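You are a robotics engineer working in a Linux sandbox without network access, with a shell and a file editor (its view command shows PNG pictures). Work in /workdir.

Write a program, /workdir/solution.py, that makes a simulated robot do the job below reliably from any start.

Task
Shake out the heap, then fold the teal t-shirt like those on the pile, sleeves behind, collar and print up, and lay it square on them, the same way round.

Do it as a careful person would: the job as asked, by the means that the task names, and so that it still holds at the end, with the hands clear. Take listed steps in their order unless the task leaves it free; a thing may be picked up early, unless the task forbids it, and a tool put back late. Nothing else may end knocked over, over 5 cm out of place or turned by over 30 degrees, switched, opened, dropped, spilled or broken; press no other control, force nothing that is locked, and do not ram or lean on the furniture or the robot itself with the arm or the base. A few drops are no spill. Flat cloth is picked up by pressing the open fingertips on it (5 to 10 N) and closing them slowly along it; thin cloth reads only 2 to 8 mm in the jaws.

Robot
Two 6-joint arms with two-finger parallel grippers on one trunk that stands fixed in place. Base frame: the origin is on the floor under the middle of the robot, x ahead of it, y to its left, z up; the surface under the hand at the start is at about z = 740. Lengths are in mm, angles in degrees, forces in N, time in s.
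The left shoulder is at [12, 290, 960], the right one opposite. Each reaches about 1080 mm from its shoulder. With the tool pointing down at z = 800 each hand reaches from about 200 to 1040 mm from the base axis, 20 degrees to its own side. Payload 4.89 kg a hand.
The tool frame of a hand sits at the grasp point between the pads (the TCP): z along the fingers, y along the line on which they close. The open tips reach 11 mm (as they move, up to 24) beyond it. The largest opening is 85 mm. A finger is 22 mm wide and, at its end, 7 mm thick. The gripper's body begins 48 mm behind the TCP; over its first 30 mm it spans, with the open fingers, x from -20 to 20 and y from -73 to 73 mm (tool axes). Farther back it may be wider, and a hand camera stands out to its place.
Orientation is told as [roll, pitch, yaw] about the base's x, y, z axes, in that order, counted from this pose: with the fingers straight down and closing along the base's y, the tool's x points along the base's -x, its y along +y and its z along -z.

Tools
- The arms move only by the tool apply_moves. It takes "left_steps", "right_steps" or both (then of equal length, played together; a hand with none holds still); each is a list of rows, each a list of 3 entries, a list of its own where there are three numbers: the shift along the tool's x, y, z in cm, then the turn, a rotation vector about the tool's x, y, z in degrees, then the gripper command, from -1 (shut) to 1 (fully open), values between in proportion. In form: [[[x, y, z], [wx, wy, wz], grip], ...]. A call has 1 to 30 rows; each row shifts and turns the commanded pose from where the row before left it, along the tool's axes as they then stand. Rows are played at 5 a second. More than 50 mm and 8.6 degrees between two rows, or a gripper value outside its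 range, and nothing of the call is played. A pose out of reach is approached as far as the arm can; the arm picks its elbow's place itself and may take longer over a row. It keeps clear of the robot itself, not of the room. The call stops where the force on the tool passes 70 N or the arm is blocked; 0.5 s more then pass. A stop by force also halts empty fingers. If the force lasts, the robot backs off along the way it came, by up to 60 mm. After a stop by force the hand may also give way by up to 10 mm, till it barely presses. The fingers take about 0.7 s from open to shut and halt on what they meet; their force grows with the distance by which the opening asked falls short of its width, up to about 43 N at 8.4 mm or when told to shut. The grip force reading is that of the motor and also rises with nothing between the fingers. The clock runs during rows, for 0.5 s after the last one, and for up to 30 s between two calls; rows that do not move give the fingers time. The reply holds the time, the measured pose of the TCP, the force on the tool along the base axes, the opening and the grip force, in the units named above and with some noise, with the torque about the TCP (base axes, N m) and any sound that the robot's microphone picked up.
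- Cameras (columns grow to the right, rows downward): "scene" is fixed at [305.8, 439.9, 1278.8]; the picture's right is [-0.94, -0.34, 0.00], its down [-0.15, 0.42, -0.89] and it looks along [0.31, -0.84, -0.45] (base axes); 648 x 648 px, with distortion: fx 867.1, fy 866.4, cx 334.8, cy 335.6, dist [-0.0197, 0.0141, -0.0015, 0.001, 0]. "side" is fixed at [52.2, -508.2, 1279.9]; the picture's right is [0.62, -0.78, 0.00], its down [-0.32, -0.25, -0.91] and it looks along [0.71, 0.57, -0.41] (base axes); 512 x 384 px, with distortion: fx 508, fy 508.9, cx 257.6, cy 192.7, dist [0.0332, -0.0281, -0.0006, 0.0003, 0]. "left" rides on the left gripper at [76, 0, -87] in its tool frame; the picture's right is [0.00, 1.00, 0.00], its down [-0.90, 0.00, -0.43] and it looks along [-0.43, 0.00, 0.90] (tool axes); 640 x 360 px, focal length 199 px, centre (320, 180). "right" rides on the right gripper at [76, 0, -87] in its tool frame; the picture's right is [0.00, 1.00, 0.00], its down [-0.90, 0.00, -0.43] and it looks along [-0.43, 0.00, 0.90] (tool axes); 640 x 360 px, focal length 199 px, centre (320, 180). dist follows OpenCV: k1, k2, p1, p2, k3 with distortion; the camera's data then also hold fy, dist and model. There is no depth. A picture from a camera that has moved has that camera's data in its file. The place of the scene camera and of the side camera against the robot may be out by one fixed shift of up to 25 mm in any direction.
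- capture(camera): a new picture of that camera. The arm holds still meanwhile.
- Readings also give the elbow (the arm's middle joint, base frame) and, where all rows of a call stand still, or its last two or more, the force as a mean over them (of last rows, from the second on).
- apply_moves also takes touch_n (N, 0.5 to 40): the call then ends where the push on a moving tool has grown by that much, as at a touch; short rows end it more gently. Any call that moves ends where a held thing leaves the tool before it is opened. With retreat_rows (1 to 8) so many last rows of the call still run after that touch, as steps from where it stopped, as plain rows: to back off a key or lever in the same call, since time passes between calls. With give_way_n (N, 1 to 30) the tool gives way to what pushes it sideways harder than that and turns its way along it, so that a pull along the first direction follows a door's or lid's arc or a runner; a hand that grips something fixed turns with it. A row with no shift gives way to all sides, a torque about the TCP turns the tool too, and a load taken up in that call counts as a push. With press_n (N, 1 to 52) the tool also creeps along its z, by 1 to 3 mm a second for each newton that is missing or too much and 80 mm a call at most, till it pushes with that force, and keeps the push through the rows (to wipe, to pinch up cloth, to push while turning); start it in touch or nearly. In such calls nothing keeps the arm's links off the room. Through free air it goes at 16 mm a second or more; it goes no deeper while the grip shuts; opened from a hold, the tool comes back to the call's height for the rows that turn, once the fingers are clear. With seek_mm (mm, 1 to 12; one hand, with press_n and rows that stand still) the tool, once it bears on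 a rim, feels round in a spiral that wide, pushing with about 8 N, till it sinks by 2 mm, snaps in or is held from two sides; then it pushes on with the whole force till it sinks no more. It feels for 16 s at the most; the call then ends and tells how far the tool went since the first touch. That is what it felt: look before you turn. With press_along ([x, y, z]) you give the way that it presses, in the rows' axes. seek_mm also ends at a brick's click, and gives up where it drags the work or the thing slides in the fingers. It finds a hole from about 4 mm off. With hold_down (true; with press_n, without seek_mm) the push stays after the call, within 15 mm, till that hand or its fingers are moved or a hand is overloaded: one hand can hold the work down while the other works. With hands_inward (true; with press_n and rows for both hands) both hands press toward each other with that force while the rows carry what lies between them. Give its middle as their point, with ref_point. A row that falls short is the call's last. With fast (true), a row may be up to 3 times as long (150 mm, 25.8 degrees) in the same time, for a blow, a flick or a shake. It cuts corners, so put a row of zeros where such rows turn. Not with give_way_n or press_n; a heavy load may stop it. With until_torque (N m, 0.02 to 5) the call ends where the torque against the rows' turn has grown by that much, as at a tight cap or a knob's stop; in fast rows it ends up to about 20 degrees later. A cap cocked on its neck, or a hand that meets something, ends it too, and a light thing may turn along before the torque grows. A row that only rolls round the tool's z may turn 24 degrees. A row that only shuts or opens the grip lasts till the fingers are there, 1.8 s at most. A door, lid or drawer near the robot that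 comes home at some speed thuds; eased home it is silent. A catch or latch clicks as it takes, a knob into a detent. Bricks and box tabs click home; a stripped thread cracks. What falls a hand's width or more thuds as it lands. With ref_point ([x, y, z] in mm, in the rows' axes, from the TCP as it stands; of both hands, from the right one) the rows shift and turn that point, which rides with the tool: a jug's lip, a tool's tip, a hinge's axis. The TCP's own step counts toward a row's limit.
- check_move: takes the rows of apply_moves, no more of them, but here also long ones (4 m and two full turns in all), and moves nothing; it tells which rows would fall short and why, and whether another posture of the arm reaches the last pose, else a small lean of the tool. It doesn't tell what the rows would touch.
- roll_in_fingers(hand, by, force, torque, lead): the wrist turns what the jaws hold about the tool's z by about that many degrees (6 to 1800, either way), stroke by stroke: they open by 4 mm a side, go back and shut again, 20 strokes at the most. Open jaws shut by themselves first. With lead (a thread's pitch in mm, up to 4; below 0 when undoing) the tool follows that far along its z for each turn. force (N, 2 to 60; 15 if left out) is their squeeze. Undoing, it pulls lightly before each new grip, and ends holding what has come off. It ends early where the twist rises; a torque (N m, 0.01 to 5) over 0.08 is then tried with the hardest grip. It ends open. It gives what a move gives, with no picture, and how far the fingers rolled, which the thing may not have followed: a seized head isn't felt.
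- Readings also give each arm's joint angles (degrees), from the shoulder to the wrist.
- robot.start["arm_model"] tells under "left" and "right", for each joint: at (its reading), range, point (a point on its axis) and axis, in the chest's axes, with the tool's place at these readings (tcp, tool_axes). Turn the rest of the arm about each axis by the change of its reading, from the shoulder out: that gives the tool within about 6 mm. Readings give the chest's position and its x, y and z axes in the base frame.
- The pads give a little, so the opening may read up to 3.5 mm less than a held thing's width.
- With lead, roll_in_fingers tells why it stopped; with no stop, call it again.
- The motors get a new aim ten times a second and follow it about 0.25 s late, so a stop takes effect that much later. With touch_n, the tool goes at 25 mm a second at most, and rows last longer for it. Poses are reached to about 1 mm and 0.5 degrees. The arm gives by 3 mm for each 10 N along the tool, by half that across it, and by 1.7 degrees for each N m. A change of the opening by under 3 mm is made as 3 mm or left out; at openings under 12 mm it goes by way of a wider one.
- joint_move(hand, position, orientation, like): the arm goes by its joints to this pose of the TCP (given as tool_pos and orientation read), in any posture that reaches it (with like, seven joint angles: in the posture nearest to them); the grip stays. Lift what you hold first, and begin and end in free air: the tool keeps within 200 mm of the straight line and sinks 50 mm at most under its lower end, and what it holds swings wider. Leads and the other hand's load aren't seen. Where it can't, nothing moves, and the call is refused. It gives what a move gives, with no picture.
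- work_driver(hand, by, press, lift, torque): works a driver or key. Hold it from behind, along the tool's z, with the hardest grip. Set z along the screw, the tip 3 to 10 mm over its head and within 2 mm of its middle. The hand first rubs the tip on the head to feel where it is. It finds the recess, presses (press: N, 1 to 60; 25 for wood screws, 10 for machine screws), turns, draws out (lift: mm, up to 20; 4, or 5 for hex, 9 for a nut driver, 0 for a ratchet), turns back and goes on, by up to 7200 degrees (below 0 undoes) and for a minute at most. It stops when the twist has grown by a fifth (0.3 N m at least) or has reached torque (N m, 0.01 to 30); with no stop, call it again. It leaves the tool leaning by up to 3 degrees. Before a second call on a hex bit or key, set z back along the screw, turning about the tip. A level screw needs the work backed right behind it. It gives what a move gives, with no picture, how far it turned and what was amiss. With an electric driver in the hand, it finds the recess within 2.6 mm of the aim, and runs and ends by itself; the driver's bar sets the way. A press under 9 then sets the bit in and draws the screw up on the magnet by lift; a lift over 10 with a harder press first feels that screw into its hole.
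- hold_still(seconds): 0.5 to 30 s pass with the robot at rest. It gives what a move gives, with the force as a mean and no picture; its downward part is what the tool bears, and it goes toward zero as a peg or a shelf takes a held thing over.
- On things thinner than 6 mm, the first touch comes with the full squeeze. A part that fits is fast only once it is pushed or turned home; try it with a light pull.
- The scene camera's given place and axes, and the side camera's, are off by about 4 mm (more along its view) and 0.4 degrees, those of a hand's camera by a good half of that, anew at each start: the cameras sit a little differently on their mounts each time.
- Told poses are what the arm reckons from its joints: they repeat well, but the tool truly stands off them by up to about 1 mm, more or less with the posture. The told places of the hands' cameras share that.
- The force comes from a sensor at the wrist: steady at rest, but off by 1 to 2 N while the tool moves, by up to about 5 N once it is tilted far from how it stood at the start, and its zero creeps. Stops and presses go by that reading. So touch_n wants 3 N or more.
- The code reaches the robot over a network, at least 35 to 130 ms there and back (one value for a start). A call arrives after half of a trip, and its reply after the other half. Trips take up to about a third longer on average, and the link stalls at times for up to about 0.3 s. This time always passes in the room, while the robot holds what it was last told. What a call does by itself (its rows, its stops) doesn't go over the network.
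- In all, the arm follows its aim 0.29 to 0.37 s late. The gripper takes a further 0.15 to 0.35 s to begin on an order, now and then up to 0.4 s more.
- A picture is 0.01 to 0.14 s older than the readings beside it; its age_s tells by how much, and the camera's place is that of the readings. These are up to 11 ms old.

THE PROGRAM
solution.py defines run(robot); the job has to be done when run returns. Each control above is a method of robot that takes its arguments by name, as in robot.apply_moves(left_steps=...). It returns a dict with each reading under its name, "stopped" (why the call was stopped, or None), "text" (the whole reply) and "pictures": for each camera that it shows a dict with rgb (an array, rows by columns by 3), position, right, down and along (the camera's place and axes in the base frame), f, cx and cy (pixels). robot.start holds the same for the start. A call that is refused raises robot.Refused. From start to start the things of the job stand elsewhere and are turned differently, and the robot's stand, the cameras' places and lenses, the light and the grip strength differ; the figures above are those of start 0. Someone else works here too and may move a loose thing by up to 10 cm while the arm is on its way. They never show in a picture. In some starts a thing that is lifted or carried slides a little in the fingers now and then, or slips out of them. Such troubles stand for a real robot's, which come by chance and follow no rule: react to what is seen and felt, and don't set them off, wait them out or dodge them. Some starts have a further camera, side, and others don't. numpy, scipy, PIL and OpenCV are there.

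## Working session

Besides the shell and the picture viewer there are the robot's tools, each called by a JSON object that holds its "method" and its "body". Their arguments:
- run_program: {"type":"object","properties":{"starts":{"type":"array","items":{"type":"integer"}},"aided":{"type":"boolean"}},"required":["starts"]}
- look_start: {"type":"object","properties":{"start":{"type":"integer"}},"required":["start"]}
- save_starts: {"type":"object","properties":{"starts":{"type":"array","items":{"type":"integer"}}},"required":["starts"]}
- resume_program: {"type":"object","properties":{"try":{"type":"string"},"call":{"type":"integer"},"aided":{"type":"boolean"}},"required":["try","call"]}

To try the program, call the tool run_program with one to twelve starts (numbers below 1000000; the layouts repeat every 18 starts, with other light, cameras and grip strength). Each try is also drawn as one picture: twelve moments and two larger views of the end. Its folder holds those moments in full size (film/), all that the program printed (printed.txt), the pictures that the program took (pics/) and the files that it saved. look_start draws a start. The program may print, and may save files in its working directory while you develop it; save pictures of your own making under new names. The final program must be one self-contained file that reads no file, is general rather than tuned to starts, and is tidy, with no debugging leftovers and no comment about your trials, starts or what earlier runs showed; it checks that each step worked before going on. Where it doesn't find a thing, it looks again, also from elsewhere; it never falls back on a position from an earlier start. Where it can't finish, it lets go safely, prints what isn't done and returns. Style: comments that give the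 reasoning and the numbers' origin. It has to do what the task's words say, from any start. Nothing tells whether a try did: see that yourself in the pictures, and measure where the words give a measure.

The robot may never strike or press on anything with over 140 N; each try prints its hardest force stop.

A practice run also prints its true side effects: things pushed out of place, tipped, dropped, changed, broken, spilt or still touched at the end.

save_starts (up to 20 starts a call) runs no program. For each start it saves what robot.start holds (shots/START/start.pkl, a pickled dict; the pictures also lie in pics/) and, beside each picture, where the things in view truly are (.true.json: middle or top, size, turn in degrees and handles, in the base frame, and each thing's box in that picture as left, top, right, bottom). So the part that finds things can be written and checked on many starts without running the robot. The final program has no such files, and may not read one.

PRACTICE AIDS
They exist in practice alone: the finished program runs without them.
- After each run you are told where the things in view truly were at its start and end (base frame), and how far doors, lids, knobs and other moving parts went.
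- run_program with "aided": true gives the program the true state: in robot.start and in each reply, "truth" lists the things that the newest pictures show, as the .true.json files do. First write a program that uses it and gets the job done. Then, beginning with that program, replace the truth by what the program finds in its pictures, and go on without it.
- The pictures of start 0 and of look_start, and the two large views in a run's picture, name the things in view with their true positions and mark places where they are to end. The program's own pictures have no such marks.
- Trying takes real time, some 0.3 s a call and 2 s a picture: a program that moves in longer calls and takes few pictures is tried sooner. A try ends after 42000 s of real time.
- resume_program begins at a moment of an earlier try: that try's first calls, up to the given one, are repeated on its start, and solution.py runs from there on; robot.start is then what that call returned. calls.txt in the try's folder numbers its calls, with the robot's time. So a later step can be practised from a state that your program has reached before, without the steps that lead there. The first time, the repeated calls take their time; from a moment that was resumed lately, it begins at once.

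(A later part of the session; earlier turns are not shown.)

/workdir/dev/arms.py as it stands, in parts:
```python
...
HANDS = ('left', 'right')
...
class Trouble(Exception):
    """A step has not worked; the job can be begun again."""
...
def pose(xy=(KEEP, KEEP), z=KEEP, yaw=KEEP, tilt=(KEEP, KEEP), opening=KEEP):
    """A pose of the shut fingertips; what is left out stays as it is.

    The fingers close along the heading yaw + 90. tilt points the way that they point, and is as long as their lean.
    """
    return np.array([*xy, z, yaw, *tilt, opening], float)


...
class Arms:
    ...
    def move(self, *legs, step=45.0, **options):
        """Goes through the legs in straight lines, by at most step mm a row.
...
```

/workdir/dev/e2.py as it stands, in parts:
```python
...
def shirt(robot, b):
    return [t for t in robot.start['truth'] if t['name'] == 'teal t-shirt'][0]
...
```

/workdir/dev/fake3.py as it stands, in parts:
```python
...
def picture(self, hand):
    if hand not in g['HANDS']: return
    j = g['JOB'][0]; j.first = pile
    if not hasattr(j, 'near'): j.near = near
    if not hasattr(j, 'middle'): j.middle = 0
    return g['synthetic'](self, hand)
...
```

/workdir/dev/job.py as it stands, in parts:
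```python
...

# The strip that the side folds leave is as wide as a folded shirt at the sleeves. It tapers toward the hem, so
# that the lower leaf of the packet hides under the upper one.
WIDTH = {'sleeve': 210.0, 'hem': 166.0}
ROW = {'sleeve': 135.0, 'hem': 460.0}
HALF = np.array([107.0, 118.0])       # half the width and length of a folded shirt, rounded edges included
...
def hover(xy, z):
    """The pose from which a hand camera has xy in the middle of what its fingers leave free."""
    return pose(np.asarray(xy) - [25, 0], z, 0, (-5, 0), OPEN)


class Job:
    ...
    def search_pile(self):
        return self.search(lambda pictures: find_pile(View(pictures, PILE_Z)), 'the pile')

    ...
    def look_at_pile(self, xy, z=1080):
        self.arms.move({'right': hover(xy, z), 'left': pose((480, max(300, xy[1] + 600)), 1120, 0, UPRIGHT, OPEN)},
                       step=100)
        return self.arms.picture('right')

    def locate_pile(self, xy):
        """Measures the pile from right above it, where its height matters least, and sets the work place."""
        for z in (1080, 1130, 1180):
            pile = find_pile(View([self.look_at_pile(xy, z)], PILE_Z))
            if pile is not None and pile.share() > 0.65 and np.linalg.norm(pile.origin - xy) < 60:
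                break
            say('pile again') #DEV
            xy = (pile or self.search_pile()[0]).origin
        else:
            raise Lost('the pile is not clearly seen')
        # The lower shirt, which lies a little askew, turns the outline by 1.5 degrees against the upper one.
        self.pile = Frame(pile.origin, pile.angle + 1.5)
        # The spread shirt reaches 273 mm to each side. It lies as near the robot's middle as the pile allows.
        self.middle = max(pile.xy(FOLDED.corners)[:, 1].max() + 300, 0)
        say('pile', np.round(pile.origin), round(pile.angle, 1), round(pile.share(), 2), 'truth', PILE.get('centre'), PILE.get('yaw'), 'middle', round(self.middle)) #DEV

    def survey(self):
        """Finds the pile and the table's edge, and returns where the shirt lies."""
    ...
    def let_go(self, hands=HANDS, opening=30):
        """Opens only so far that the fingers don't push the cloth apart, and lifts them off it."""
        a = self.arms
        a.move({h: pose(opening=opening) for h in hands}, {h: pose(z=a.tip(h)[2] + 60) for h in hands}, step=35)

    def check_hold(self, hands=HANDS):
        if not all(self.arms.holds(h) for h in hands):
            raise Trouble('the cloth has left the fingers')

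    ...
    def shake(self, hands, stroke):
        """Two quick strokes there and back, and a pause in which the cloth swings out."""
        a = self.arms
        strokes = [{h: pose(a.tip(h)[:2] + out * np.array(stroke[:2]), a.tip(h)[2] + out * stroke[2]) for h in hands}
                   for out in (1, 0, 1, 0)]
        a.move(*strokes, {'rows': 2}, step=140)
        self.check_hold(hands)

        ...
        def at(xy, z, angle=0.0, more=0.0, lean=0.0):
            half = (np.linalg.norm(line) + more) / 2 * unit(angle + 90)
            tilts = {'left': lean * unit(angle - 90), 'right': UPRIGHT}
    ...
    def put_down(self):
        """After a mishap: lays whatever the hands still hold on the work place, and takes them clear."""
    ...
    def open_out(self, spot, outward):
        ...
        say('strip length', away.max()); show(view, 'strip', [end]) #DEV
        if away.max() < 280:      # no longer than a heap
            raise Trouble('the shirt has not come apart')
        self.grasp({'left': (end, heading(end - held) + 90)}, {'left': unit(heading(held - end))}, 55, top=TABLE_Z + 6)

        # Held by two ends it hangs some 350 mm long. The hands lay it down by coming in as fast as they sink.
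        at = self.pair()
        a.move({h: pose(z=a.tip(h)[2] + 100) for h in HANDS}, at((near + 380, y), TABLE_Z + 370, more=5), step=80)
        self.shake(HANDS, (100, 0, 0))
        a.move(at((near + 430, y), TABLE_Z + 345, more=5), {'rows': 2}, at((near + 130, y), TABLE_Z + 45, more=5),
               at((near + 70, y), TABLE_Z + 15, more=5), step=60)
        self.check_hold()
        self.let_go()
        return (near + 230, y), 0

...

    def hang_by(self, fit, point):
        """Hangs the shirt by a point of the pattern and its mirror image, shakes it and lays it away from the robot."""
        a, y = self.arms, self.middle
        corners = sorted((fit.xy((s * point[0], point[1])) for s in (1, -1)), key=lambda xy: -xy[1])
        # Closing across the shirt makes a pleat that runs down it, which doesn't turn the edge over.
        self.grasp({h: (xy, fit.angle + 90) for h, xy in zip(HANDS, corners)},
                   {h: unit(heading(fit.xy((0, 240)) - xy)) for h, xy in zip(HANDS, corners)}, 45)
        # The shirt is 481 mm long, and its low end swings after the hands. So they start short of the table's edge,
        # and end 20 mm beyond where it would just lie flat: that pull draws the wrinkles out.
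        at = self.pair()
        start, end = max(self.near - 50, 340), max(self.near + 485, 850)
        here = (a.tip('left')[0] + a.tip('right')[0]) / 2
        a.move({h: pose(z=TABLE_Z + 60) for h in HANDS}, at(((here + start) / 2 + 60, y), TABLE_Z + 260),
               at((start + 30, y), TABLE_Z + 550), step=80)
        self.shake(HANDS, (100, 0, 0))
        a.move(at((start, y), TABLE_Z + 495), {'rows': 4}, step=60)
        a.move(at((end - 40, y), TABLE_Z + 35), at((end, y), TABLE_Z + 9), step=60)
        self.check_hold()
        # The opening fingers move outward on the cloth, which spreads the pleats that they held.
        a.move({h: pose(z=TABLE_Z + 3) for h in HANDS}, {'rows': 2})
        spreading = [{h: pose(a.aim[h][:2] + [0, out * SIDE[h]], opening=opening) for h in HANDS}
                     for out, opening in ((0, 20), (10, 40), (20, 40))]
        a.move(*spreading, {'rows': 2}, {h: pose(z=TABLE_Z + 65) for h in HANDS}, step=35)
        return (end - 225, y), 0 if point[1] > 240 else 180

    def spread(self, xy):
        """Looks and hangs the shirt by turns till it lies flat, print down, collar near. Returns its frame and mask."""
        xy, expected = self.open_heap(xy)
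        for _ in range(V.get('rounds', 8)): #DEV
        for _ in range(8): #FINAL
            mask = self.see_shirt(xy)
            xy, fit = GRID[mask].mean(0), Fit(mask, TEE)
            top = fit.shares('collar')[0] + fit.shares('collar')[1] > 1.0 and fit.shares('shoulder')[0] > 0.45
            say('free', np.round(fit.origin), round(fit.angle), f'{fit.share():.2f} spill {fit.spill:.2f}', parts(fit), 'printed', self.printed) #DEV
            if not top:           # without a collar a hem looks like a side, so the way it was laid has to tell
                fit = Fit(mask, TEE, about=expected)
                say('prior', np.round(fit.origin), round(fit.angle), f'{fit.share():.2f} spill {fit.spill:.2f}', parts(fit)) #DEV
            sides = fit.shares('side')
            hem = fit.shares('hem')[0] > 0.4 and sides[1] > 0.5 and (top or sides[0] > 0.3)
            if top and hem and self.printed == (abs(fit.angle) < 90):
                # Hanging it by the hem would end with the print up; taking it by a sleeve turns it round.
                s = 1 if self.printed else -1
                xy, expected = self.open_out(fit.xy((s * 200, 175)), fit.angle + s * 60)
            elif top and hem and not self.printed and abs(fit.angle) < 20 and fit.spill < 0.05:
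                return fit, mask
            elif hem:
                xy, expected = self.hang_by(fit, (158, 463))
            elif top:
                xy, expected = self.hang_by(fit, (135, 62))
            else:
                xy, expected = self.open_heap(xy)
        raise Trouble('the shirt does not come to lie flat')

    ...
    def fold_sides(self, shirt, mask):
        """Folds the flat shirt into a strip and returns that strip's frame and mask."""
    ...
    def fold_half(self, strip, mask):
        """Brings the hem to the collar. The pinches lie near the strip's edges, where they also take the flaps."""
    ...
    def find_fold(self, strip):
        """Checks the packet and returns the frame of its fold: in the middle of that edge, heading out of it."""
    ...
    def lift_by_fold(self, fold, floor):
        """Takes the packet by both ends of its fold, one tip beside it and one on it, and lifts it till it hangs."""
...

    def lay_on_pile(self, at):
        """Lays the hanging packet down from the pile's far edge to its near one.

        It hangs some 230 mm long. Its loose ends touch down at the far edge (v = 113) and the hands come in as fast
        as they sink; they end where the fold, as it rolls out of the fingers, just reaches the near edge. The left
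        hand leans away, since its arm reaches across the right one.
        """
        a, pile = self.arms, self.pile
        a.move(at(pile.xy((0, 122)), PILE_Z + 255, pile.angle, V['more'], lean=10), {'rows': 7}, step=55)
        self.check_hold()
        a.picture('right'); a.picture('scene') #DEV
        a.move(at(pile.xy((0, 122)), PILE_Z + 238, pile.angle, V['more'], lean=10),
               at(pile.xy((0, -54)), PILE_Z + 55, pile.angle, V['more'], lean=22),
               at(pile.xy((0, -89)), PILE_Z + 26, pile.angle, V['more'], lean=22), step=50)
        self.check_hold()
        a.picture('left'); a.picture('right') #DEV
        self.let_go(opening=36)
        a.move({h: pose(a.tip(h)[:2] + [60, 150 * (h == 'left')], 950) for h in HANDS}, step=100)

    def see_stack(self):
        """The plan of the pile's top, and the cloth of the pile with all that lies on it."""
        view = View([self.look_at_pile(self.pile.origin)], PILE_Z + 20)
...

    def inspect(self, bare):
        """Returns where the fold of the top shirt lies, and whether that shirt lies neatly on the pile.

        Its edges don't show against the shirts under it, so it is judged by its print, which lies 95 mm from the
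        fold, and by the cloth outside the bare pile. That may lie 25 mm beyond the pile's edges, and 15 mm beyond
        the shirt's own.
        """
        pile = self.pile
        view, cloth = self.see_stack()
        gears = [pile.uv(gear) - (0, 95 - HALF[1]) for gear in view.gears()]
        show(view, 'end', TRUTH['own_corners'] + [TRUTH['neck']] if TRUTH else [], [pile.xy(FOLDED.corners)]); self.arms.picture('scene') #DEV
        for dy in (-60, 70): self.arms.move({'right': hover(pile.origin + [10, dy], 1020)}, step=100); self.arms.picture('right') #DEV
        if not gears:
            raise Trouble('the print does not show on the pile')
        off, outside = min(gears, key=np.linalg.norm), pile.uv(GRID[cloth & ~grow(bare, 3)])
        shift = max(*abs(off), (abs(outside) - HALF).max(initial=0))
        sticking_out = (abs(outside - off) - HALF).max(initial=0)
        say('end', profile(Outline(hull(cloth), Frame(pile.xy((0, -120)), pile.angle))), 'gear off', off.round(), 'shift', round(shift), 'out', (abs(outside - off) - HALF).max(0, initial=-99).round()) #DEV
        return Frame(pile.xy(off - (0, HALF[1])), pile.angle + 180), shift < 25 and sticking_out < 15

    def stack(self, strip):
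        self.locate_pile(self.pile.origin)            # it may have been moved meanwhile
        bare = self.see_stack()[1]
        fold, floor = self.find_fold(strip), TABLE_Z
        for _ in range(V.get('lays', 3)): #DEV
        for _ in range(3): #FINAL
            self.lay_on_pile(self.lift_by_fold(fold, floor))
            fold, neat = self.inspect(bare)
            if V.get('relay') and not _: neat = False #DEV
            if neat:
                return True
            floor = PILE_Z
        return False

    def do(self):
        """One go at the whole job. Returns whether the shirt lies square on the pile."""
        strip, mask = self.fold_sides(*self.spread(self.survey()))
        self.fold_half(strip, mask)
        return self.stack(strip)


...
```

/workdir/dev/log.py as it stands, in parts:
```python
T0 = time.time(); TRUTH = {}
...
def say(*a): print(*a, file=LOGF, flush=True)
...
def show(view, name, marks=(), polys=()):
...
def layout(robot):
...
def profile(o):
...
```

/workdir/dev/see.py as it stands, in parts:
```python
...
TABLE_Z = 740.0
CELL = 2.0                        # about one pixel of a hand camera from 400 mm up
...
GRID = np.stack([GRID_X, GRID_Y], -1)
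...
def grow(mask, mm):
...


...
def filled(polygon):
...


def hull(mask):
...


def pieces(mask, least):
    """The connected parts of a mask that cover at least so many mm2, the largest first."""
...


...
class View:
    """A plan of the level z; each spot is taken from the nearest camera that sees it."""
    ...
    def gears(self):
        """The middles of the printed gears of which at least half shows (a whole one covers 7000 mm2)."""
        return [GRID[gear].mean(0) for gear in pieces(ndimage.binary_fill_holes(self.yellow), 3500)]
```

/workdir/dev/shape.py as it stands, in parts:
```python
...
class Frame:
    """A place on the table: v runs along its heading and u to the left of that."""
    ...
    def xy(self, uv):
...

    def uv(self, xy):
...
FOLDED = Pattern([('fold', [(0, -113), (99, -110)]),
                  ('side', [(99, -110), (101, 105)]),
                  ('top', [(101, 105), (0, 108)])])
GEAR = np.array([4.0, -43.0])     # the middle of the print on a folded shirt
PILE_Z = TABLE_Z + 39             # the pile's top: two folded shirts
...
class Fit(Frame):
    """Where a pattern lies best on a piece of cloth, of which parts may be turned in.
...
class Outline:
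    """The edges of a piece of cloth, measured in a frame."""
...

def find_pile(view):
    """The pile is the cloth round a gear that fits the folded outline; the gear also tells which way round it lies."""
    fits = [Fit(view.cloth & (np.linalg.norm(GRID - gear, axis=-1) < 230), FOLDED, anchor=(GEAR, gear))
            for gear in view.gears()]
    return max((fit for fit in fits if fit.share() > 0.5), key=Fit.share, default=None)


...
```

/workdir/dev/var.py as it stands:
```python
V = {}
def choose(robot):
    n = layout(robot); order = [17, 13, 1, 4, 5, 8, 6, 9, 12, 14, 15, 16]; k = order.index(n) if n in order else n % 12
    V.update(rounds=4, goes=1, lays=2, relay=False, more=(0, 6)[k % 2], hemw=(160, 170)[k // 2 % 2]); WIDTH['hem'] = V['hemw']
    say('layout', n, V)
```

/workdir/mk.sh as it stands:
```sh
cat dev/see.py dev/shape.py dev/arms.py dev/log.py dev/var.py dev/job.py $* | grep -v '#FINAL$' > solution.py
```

```bash
cd /workdir; cp dev/job.py dev/job3.py; python3 - <<'E'
import re
def sub(f, a, b, n=1):
    s=open(f).read(); assert s.count(a)>=1, a; 
    if n: assert s.count(a)==n, (a, s.count(a))
    open(f,'w').write(s.replace(a,b))
J='dev/job.py'
sub('dev/see.py', '''        return [GRID[gear].mean(0) for gear in pieces(ndimage.binary_fill_holes(self.yellow), 3500)]
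''', '''        return [GRID[gear].mean(0) for gear in pieces(ndimage.binary_fill_holes(self.yellow), 3500)]

    def creasing(self, region):
        """By what share the brightness of the unprinted cloth in a region varies over 3 to 12 mm, a crease's size."""
        plain = (region & ~grow(~self.teal, 8)).astype(np.float32)
        sums = np.dstack([np.log(self.rgb[..., 1] + 1) * plain, plain])
        fine, coarse = (np.divide(*cv2.GaussianBlur(sums, (0, 0), mm / CELL)[plain > 0].T) for mm in (3, 12))
        return float(np.std(fine - coarse))
''')
sub('dev/shape.py', '''def find_pile(view):
    """The pile is the cloth round a gear that fits the folded outline; the gear also tells which way round it lies."""
    fits = [Fit(view.cloth & (np.linalg.norm(GRID - gear, axis=-1) < 230), FOLDED, anchor=(GEAR, gear))
            for gear in view.gears()]
''', '''def onto_cloth(mask, xy):
    """The spot nearest to xy that lies half a finger's width and a little more inside the cloth."""
    cloth = GRID[~grow(~mask, 14)]
    return cloth[np.argmin(np.linalg.norm(cloth - xy, axis=1))]


def find_pile(view, last):
    """The pile is the cloth round a gear that fits the folded outline; the gear also tells which way round it lies.

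    last is its frame as it was last seen, if it has been. Nobody moves it by over 100 mm, so a gear that lies much
    farther off belongs to the loose shirt.
    """
    fits = [Fit(view.cloth & (np.linalg.norm(GRID - gear, axis=-1) < 230), FOLDED, anchor=(GEAR, gear))
            for gear in view.gears() if last is None or np.linalg.norm(gear - last.xy(GEAR)) < 170]
''')
sub(J, "find_pile(View(pictures, PILE_Z))", "find_pile(View(pictures, PILE_Z), self.pile)")
sub(J, "find_pile(View([self.look_at_pile(xy, z)], PILE_Z))", "find_pile(View([self.look_at_pile(xy, z)], PILE_Z), self.pile)")
sub(J, '''    def hang_by(self, fit, point):
        """Hangs the shirt by a point of the pattern and its mirror image, shakes it and lays it away from the robot."""
        a, y = self.arms, self.middle
        corners = sorted((fit.xy((s * point[0], point[1])) for s in (1, -1)), key=lambda xy: -xy[1])
''', '''    def hang_by(self, fit, mask, point):
        """Hangs the shirt by a point of the pattern and its mirror image, shakes it and lays it away from the robot."""
        a, y = self.arms, self.middle
        # Where a corner is turned in, the cloth next to it has to do.
        corners = sorted((onto_cloth(mask, fit.xy((s * point[0], point[1]))) for s in (1, -1)), key=lambda xy: -xy[1])
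''')
sub(J, "self.hang_by(fit, (", "self.hang_by(fit, mask, (", 2)
sub(J, '''# The strip that the side folds leave is as wide as a folded shirt at the sleeves. It tapers toward the hem, so
# that the lower leaf of the packet hides under the upper one.
WIDTH = {'sleeve': 210.0, 'hem': 166.0}''', '''# The strip that the side folds leave is as wide as a folded shirt at the sleeves. It tapers toward the hem, since
# there each fold rolls outward by some 20 mm while the packet hangs, and must still hide under the shoulders.
WIDTH = {'sleeve': 207.0, 'hem': 168.0}''')
s=open(J).read()
i=s.index("    def lay_on_pile"); j=s.index("        self.let_go(opening=36)")
s=s[:i]+'''    def lay_on_pile(self, at):
        """Lays the hanging packet down from the pile's far edge to its near one.

        It hangs some 230 mm long. Its loose ends touch down at the far edge and the hands come in as fast as they
        sink; they end where the fold, as it rolls out of the fingers, just reaches the near edge. They keep the fold
        taut by 5 mm. The left hand leans away, since its arm reaches across the right one.
        """
        a, pile = self.arms, self.pile
        over, *down = (at(pile.xy((0, v)), PILE_Z + height, pile.angle, more=5, lean=lean)
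                       for v, height, lean in ((122, 255, 10), (122, 238, 10), (-54, 55, 22), (-89, 26, 22)))
        a.move(over, {'rows': 7}, step=55)            # the pause lets it swing out
        self.check_hold()
        a.picture('right'); a.picture('scene') #DEV
        a.move(*down, step=50)
        self.check_hold()
        a.picture('left'); a.picture('right') #DEV
'''+s[j:]
i=s.index("    def inspect"); 
s=s[:i]+'''    def inspect(self, bare):
        """Returns where the fold of the top shirt lies, and that shirt's worst flaw as a share of what is allowed.

        Its edges don't show against the shirts under it, so it is judged by its print, which lies 95 mm from the
        fold, and by the cloth outside the bare pile. That may lie 25 mm beyond the pile's edges, and 15 mm beyond
        the shirt's own. On a smooth chest the weave makes the brightness vary by 2 %; creases add half as much.
        """
        pile = self.pile
        view, cloth = self.see_stack()
        gear = min(view.gears(), key=lambda xy: np.linalg.norm(xy - pile.origin), default=None)
        show(view, 'end', TRUTH['own_corners'] + [TRUTH['neck']] if TRUTH else [], [pile.xy(FOLDED.corners)]); self.arms.picture('scene') #DEV
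        for dy in (-60, 70): self.arms.move({'right': hover(pile.origin + [10, dy], 1020)}, step=100); self.arms.picture('right') #DEV
        off, flaw = np.zeros(2), np.inf
        if gear is not None:
            off, outside = pile.uv(gear) - (0, 95 - HALF[1]), pile.uv(GRID[cloth & ~grow(bare, 3)])
            shift = max(*abs(off), (abs(outside) - HALF).max(initial=0))
            sticking_out = (abs(outside - off) - HALF).max(initial=0)
            chest = filled(Frame(gear, pile.angle).xy([(85, -60), (85, 65), (-85, 65), (-85, -60)]))
            flaw = max(shift / 25, sticking_out / 15, view.creasing(chest) / 0.032)
            say('end', profile(Outline(hull(cloth), Frame(pile.xy((0, -120)), pile.angle))), 'gear off', off.round(), 'shift', round(shift), 'out', (abs(outside - off) - HALF).max(0, initial=-99).round(), f'crease {1000 * view.creasing(chest):.0f} flaw {100 * flaw:.0f}') #DEV
        return Frame(pile.xy(off - (0, HALF[1])), pile.angle + 180), flaw

    def stack(self, strip, last_go):
        """Lays the packet on the pile and returns whether it lies neatly there.

        Laying it a second time smooths and centres it, so that is done even when it is only near a limit. If that
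        doesn't help, it is taken off to be folded anew, unless this is the last go.
        """
        self.locate_pile(self.pile.origin)            # it may have been moved meanwhile
        bare = self.see_stack()[1]
        fold = self.find_fold(strip)
        for floor, limit in ((TABLE_Z, 0.85), (PILE_Z, 1.0)):
            self.lay_on_pile(self.lift_by_fold(fold, floor))
            fold, flaw = self.inspect(bare)
            if FORCE(self, 'pile'): break #DEV
            if flaw < limit:
                return True
        if last_go:
            return False
        self.lift_by_fold(fold, PILE_Z)
        raise Trouble('the shirt does not come to lie neatly on the pile')

    def do(self, last_go):
        """One go at the whole job. Returns whether the shirt lies neatly on the pile."""
        strip, mask = self.fold_sides(*self.spread(self.survey()))
        if FORCE(self, 'strip'): raise Trouble('forced') #DEV
        self.fold_half(strip, mask)
        if FORCE(self, 'packet'): raise Trouble('forced') #DEV
        return self.stack(strip, last_go)


@guarded #DEV
def run(robot):
    choose(robot) #DEV
    job = Job(robot)
    for goes_left in (3, 2, 1, 0):
        try:
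            if job.do(last_go=not goes_left):
                print('Done: the shirt lies folded on the pile.')
            else:
                print('Not done: the folded shirt is on the pile, but does not lie neatly on it.')
            return
        except Lost as lost:
            print(f'Not done: {lost}.')
            return
        except Trouble as trouble:
            print(f'Mishap: {trouble}.')
            say('TROUBLE', trouble) #DEV
            try:
                job.put_down()
            except Trouble as further:
                print(f'Mishap: {further}.')
    print('Not done: the shirt is not folded and stacked.')
'''
s=s.replace('''        for _ in range(V.get('rounds', 8)): #DEV
        for _ in range(8): #FINAL
''','''        for _ in range(8):
            BUDGET(self) #DEV
''')
s=s.replace('''        self.shake(HANDS, (100, 0, 0))
        a.move(at((start, y), TABLE_Z + 495)''','''        if FORCE(self, 'hang1'): a.move({'left': pose(opening=30)}) #DEV
        if FORCE(self, 'hang2'): a.move(at((self.near + 250, y), 1200)); a.move({h: pose(opening=30) for h in HANDS}) #DEV
        self.shake(HANDS, (100, 0, 0))
        a.move(at((start, y), TABLE_Z + 495)''')
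s=s.replace('''        a.move(over, {'rows': 7}, step=55)            # the pause lets it swing out
''','''        a.move(over, {'rows': 7}, step=55)            # the pause lets it swing out
        if FORCE(self, 'carry'): a.move({'left': pose(opening=30)}) #DEV
''')
open(J,'w').write(s)
open('dev/var.py','w').write('''V = {}
def choose(robot):
    n = layout(robot); order = [17, 0, 2, 3, 7, 10, 11, 16, 13, 12, 4, 8]; k = order.index(n) if n in order else n % 12
    V.update(force=('hang2', 'pile', 'strip', 'packet', 'carry', 'hang1')[k % 6])
    say('layout', n, V)
def FORCE(job, where):
    if V.get('force') == where: V['force'] = None; say('FORCED', where); return True
def BUDGET(job):
    if time.time() - T0 > 9000: raise SystemError('budget')
''')
E
sh mk.sh; cat dev/fake3.py; for n in 0 2 4; do timeout 500 python3 dev/fake3.py $n 2>&1 | tail -8; done
```

```text
"""Offline run of the whole job on synthetic scenes."""
import sys; sys.path.insert(0,'/workdir/dev')
from fake import *
import glob
os.makedirs('/tmp/fake', exist_ok=True); os.chdir('/tmp/fake')
g = {}; exec(open('/workdir/solution.py').read() + open('/workdir/dev/scene.py').read(), g); n = int(sys.argv[1]); f = Fake(n); f.g = g; g['VERBOSE'] = False
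things = sum((json.load(open(x))['things'] for x in sorted(glob.glob(f'/workdir/shots/{n}/pics/*.true.json'))), []); f.start['truth'] = things
pile = g['Frame'](*[(t['centre'][:2], t['yaw'] + 89) for t in things if t['name'].startswith('folded') and t['centre'][2] > 760][0])
near = {4: 490, 5: 400, 13: 383, 12: 390, 17: 440, 0: 340, 6: 340, 10: 300, 16: 390, 7: 330, 14: 290}.get(n, 245)
g['near_edge'] = lambda *a: near
def picture(self, hand):
    if hand not in g['HANDS']: return
    j = g['JOB'][0]; j.first = pile
    if not hasattr(j, 'near'): j.near = near
    if not hasattr(j, 'middle'): j.middle = 0
    return g['synthetic'](self, hand)
g['Arms'].picture = picture
g['run'](f)
print(open('log.txt').read())
near 340
  [    5] t=126.6   | l [480, 300, 1120] [0, 0, 0] F[0.0, 0.0, 0.0] o85.0 | r [481, -427, 1080] [0, 5, 0] F[0.0, 0.0, 0.0] o85.0
pile [ 506. -430.] 8.9 0.98 truth None None middle 0
  [    5] t=127.8   | l [560, 220, 1200] [0, -5, 0] F[0.0, 0.0, 0.0] o85.0 | r [560, -220, 1200] [0, 15, 0] F[0.0, 0.0, 0.0] o85.0
  [    5] t=128.8   | l [460, 100, 1200] [0, -5, 0] F[0.0, 0.0, 0.0] o85.0 | r [460, -340, 1200] [0, 15, 0] F[0.0, 0.0, 0.0] o85.0
  [    6] t=130.2   | l [690, 320, 1200] [0, -5, 0] F[0.0, 0.0, 0.0] o85.0 | r [690, -120, 1200] [3, 8, 0] F[0.0, 0.0, 0.0] o85.0
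  [    6] t=131.2   | l [560, 470, 1200] [0, -5, 0] F[0.0, 0.0, 0.0] o85.0 | r [560, 30, 1200] [1, 14, 0] F[0.0, 0.0, 0.0] o85.0

  [    4] t=113.2   | l [315, 233, 815] [0, 0, -90] F[0.0, 0.0, 0.0] o30.0 | r [315, -233, 815] [0, 0, -7] F[0.0, 0.0, 0.0] o30.0
  [    4] t=114.8   | l [450, 140, 1150] [0, 5, 0] F[0.0, 0.0, 0.0] o85.0 | r [450, -140, 1150] [0, 5, 0] F[0.0, 0.0, 0.0] o85.0
look again
  [    5] t=115.8   | l [560, 220, 1200] [0, -5, 0] F[0.0, 0.0, 0.0] o85.0 | r [560, -220, 1200] [0, 15, 0] F[0.0, 0.0, 0.0] o85.0
  [    5] t=116.8   | l [460, 100, 1200] [0, -5, 0] F[0.0, 0.0, 0.0] o85.0 | r [460, -340, 1200] [0, 15, 0] F[0.0, 0.0, 0.0] o85.0
  [    5] t=118.2   | l [690, 320, 1200] [0, -5, 0] F[0.0, 0.0, 0.0] o85.0 | r [690, -120, 1200] [3, 8, 0] F[0.0, 0.0, 0.0] o85.0
  [    5] t=119.2   | l [560, 470, 1200] [0, -5, 0] F[0.0, 0.0, 0.0] o85.0 | r [560, 30, 1200] [1, 14, 0] F[0.0, 0.0, 0.0] o85.0

near 490
  [    4] t=121.4   | l [480, 300, 1120] [0, 0, 0] F[0.0, 0.0, 0.0] o85.0 | r [640, -520, 1080] [0, 5, 0] F[0.0, 0.0, 0.0] o85.0
pile [ 665. -522.] 9.1 0.98 truth None None middle 0
  [    4] t=122.8   | l [560, 220, 1200] [0, -5, 0] F[0.0, 0.0, 0.0] o85.0 | r [560, -220, 1200] [0, 15, 0] F[0.0, 0.0, 0.0] o85.0
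  [    5] t=123.8   | l [460, 100, 1200] [0, -5, 0] F[0.0, 0.0, 0.0] o85.0 | r [460, -340, 1200] [0, 15, 0] F[0.0, 0.0, 0.0] o85.0
  [    5] t=125.2   | l [690, 320, 1200] [0, -5, 0] F[0.0, 0.0, 0.0] o85.0 | r [690, -120, 1200] [3, 8, 0] F[0.0, 0.0, 0.0] o85.0
  [    5] t=126.2   | l [560, 470, 1200] [0, -5, 0] F[0.0, 0.0, 0.0] o85.0 | r [560, 30, 1200] [1, 14, 0] F[0.0, 0.0, 0.0] o85.0
```

```bash
cd /workdir; cat dev/scene.py | head -30; sed -i "s/^g\['Arms'\].picture = picture/g['Arms'].picture = picture\nif not os.environ.get('FORCE'): g['FORCE'] = lambda *a: None/" dev/fake3.py; for n in 0 2 4 17; do timeout 500 python3 dev/fake3.py $n 2>&1 | grep -v '^  \[' | cut -c1-200 | grep -E 'Done|done|Mishap|end|EXC|Error|!!!' | tail -8; done; FORCE=1 python3 dev/fake3.py 0 | grep -A16 FORCED | cut -c1-170
```

```text
# ---- synthetic scenes for rehearsals (dev only)
STAGE = [0]; JOB = []
_pinch, _init = Arms.pinch, Job.__init__
def pinch(self, *a, **k): STAGE[0] += 1; return _pinch(self, *a, **k)
def init(self, robot): _init(self, robot); JOB.append(self)
Arms.pinch, Job.__init__ = pinch, init
def synthetic(arms, hand):
    j = JOB[0]; t = STAGE[0]; near, y = j.near or 0, j.middle or 0; R = arms.axes(hand); p = np.array(arms.state[hand + '_tool_pos'])
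    pic = dict(position=p + R @ [76, 0, -87], right=R @ [0, 1, 0], down=R @ [-.9, 0, -.436], along=R @ [-.436, 0, .9], f=199., cx=320., cy=180.)
    F = Frame((max(near + 485, 850) - 463, y), 0); c = TEE.corners.copy(); half = 105 - (c[:, 1] - 135).clip(0) * 20 / 325
    if t == 0: shirt = np.array(HEAPS[LAYOUT[0]]) + [(100, 0), (0, 70), (10, 130), (-50, 130), (-40, 70), (-100, 0), (0, -70)]
    elif t == 1: shirt = Frame(arms.tip('right')[:2], 155).xy([(0, 0), (80, 380), (0, 480), (-80, 380)])
    elif t == 2: shirt = (Frame((near - 90, y + 35), -9) if True else Frame((max(near + 60, 370) + 520, y), 180)).xy(np.array([p for p in TEE.corners if p[1] > 100]))
    elif t <= 7:
        c[:, 0] = np.clip(c[:, 0], -half if t == 7 else -265, half if t >= 5 else 265); shirt = F.xy(c)
    elif t == 8: shirt = F.xy([(104, 10), (104, 245), (-104, 245), (-104, 10)])
    else: shirt = j.pile.xy(FOLDED.corners)
    im = np.full((360, 640, 3), 170, np.uint8); teal = (70, 170, 140); pile = Frame(j.pile.origin, j.pile.angle - 1.5) if j.pile else j.first
    for poly, z, col in ((shirt, 743, teal), (pile.xy(FOLDED.corners), 779, teal), (pile.xy([(44, -3), (44, -83), (-36, -83), (-36, -3)]), 779, (220, 210, 60))):
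        poly = np.array(poly, float); poly = np.vstack([np.linspace(a, b, 30) for a, b in zip(poly, np.roll(poly, -1, 0))])
        u, v = project(pic, np.c_[poly, np.full(len(poly), z)]); cv2.fillPoly(im, [np.clip(np.c_[u, v] * 8, -30000, 30000).round().astype(np.int32)], col, shift=3)
    return dict(pic, rgb=im)
LAYOUT = [0]
_choose = choose
def choose(robot): LAYOUT[0] = layout(robot); _choose(robot)
Done: the shirt lies folded on the pile.
side 1 edges {'sleeve': 260, 'hem': 176} lines {'sleeve': 103, 'hem': 84} ['sleeve', 'hem'] L[162, 260, 224, 178, 178, 176] R[-162, -260, -224, -178, -178, -176] ends[[17, 3, 17, 3, 17], [481, 481, 48
side 1 edges {'sleeve': 104, 'hem': 86} lines {'sleeve': 103, 'hem': 84} [] L[106, 104, 102, 94, 92, 88] R[-162, -260, -224, -178, -178, -176] ends[[17, 3, 17, 3, 17], [479, 479, 479, 479, 479]] top N
side -1 edges {'sleeve': -260, 'hem': -176} lines {'sleeve': -103, 'hem': -81} ['sleeve', 'hem'] L[106, 104, 102, 94, 92, 88] R[-162, -260, -224, -178, -178, -176] ends[[17, 3, 17, 3, 17], [479, 479, 
side -1 edges {'sleeve': -104, 'hem': -86} lines {'sleeve': -103, 'hem': -81} [] L[106, 104, 102, 94, 92, 88] R[-106, -104, -102, -94, -92, -86] ends[[17, 3, 17, 3, 19], [479, 479, 479, 479, 479]] top
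packet L[106, 106, 106, None, None, None] R[-106, -106, -106, None, None, None] ends[[13, 13, 13, 13, 13], [243, 243, 243, 243, 243]] top None neck 
end L[99, 98, 97, None, None, None] R[-95, -98, -99, None, None, None] ends[[12, 10, 7, 7, 7], [220, 221, 220, 218, 216]] top None neck  gear off [  6. -22.] shift 22 out [-99. -99.] crease 0 flaw 88
end L[99, 98, 97, None, None, None] R[-95, -98, -99, None, None, None] ends[[12, 10, 7, 7, 7], [220, 221, 220, 218, 216]] top None neck  gear off [  6. -22.] shift 22 out [-99. -99.] crease 0 flaw 88
side -1 edges {'sleeve': -260, 'hem': -176} lines {'sleeve': -103, 'hem': -81} ['sleeve', 'hem'] L[106, 104, 102, 94, 92, 88] R[-162, -260, -224, -178, -178, -176] ends[[17, 3, 17, 3, 17], [479, 479, 
side -1 edges {'sleeve': -104, 'hem': -86} lines {'sleeve': -103, 'hem': -81} [] L[106, 104, 102, 94, 92, 88] R[-106, -104, -102, -94, -92, -86] ends[[17, 3, 17, 3, 19], [479, 479, 479, 479, 479]] top
packet L[106, 106, 106, None, None, None] R[-106, -106, -106, None, None, None] ends[[13, 13, 13, 13, 13], [243, 243, 243, 243, 243]] top None neck 
end L[100, 98, 97, None, None, None] R[-94, -97, -98, None, None, None] ends[[11, 10, 7, 7, 7], [221, 221, 221, 218, 215]] top None neck  gear off [  6. -22.] shift 22 out [-99. -99.] crease 0 flaw 87
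   !!! clearance (34, 'w2', 'upper') stretch 224 685 cam z 875 wx 306
   !!! clearance (34, 'w2', 'upper') stretch 224 677 cam z 875 wx 306
   !!! clearance (34, 'w2', 'upper') stretch 224 761 cam z 875 wx 306
end L[100, 98, 97, None, None, None] R[-94, -97, -98, None, None, None] ends[[11, 10, 7, 7, 7], [221, 221, 221, 218, 215]] top None neck  gear off [  6. -22.] shift 22 out [-99. -99.] crease 0 flaw 87
Done: the shirt lies folded on the pile.
side 1 edges {'sleeve': 260, 'hem': 178} lines {'sleeve': 103, 'hem': 84} ['sleeve', 'hem'] L[164, 260, 226, 178, 178, 178] R[-162, -258, -226, -178, -178, -176] ends[[16, 2, 16, 2, 16], [480, 480, 48
side 1 edges {'sleeve': 104, 'hem': 86} lines {'sleeve': 103, 'hem': 84} [] L[106, 104, 102, 94, 92, 88] R[-164, -260, -224, -178, -178, -176] ends[[18, 2, 16, 2, 16], [482, 482, 482, 482, 482]] top N
side -1 edges {'sleeve': -260, 'hem': -176} lines {'sleeve': -103, 'hem': -81} ['sleeve', 'hem'] L[106, 104, 102, 94, 92, 88] R[-164, -260, -224, -178, -178, -176] ends[[18, 2, 16, 2, 16], [482, 482, 
side -1 edges {'sleeve': -104, 'hem': -86} lines {'sleeve': -103, 'hem': -81} [] L[106, 104, 102, 94, 92, 88] R[-106, -104, -102, -94, -92, -86] ends[[18, 2, 16, 2, 18], [482, 482, 482, 482, 482]] top
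packet L[106, 106, 106, None, None, None] R[-106, -106, -106, None, None, None] ends[[12, 12, 12, 12, 12], [242, 242, 242, 242, 242]] top None neck 
end L[99, 98, 97, None, None, None] R[-94, -98, -99, None, None, None] ends[[11, 9, 7, 7, 8], [220, 221, 221, 218, 216]] top None neck  gear off [  6. -22.] shift 22 out [-99. -99.] crease 0 flaw 87
end L[99, 98, 97, None, None, None] R[-94, -98, -99, None, None, None] ends[[11, 9, 7, 7, 8], [220, 221, 221, 218, 216]] top None neck  gear off [  6. -22.] shift 22 out [-99. -99.] crease 0 flaw 87
side 1 edges {'sleeve': 105, 'hem': 87} lines {'sleeve': 103, 'hem': 84} [] L[107, 105, 103, 95, 93, 87] R[-165, -259, -225, -179, -177, -177] ends[[18, 2, 18, 2, 16], [482, 482, 482, 482, 482]] top N
side -1 edges {'sleeve': -259, 'hem': -177} lines {'sleeve': -103, 'hem': -81} ['sleeve', 'hem'] L[107, 105, 103, 95, 93, 87] R[-165, -259, -225, -179, -177, -177] ends[[18, 2, 18, 2, 16], [482, 482, 
side -1 edges {'sleeve': -103, 'hem': -87} lines {'sleeve': -103, 'hem': -81} [] L[107, 105, 103, 95, 93, 87] R[-105, -103, -103, -95, -91, -87] ends[[18, 2, 18, 2, 18], [482, 482, 482, 482, 482]] top
   !!! clearance (87, 'fingers', 'fingers') stretch 235 796 cam z 789 wx 296
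   !!! clearance (87, 'fingers', 'fingers') stretch 190 384 cam z 789 wx 275
packet L[107, 107, 107, None, None, None] R[-107, -107, -107, None, None, None] ends[[12, 12, 12, 12, 12], [242, 242, 242, 242, 242]] top None neck 
end L[99, 98, 96, None, None, None] R[-94, -97, -100, None, None, None] ends[[11, 10, 7, 7, 8], [220, 221, 221, 217, 215]] top None neck  gear off [  5. -22.] shift 22 out [-99. -99.] crease 0 flaw 88
end L[99, 98, 96, None, None, None] R[-94, -97, -100, None, None, None] ends[[11, 10, 7, 7, 8], [220, 221, 221, 217, 215]] top None neck  gear off [  5. -22.] shift 22 out [-99. -99.] crease 0 flaw 88
FORCED pile
  [    4] t=113.4   | l [361, -374, 793] [0, -18, -80] F[0.0, 0.0, 0.0] o46.0 | r [389, -522, 790] [0, 0, 100] F[0.0, 0.0, 0.0] o46.0
  [    4] t=114.6 {'press_n': 7.0}  | l [361, -374, 793] [0, -18, -80] F[0.0, 0.0, 0.0] o4.0 | r [389, -522, 790] [0, 0, 100] F[0.0, 0.0, 0.0] o4.0
  [    4] t=116.4   | l [481, -352, 1054] [0, -18, -80] F[0.0, 0.0, 0.0] o4.0 | r [509, -500, 1054] [0, 0, 100] F[0.0, 0.0, 0.0] o4.0
TROUBLE the shirt does not come to lie neatly on the pile
  [    4] t=117.4   | l [481, -352, 1054] [0, -18, -80] F[0.0, 0.0, 0.0] o4.0 | r [509, -500, 1054] [0, 0, 100] F[0.0, 0.0, 0.0] o4.0
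  [    4] t=121.4   | l [476, 74, 775] [0, 0, -80] F[0.0, 0.0, 0.0] o4.0 | r [504, -74, 775] [0, 0, 100] F[0.0, 0.0, 0.0] o4.0
  [    4] t=122.6   | l [476, 74, 835] [0, 0, -80] F[0.0, 0.0, 0.0] o30.0 | r [504, -74, 835] [0, 0, 100] F[0.0, 0.0, 0.0] o30.0
  [    4] t=123.6   | l [476, 74, 950] [0, 0, -80] F[0.0, 0.0, 0.0] o30.0 | r [504, -74, 950] [0, 0, 100] F[0.0, 0.0, 0.0] o30.0
  [    4] t=125.4   | l [560, 220, 1200] [0, -5, 0] F[0.0, 0.0, 0.0] o85.0 | r [560, -220, 1200] [0, 15, 0] F[0.0, 0.0, 0.0] o85.0
near 340
  [    5] t=126.6   | l [480, 300, 1120] [0, 0, 0] F[0.0, 0.0, 0.0] o85.0 | r [481, -427, 1080] [0, 5, 0] F[0.0, 0.0, 0.0] o85.0
pile [ 506. -430.] 8.9 0.98 truth None None middle 0
  [    5] t=127.8   | l [560, 220, 1200] [0, -5, 0] F[0.0, 0.0, 0.0] o85.0 | r [560, -220, 1200] [0, 15, 0] F[0.0, 0.0, 0.0] o85.0
  [    5] t=128.8   | l [460, 100, 1200] [0, -5, 0] F[0.0, 0.0, 0.0] o85.0 | r [460, -340, 1200] [0, 15, 0] F[0.0, 0.0, 0.0] o85.0
  [    6] t=130.2   | l [690, 320, 1200] [0, -5, 0] F[0.0, 0.0, 0.0] o85.0 | r [690, -120, 1200] [3, 8, 0] F[0.0, 0.0, 0.0] o85.0
  [    6] t=131.2   | l [560, 470, 1200] [0, -5, 0] F[0.0, 0.0, 0.0] o85.0 | r [560, 30, 1200] [1, 14, 0] F[0.0, 0.0, 0.0] o85.0
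```

```bash
cd /workdir; for n in 4 16 7 17; do FORCE=1 timeout 500 python3 dev/fake3.py $n 2>&1 | grep -E 'Done|done|Mishap|EXC|Error|!!!' | sort | uniq | head -8; done; sh mk.sh
```

```text
   !!! clearance (109, 'fingers', 'w3') stretch 499 816 cam z 1063 wx 390
   !!! clearance (109, 'fingers', 'w3') stretch 727 816 cam z 1009 wx 604
Mishap: the cloth has left the fingers.
Not done: the shirt is nowhere to be seen.
Mishap: the shirt does not come to lie neatly on the pile.
Not done: the shirt is nowhere to be seen.
Mishap: the cloth has left the fingers.
Not done: the shirt is nowhere to be seen.
Mishap: a part of the shirt is not where it belongs.
Mishap: the cloth has left the fingers.
Mishap: the shirt is not where it was laid.
Not done: the shirt is nowhere to be seen.
```

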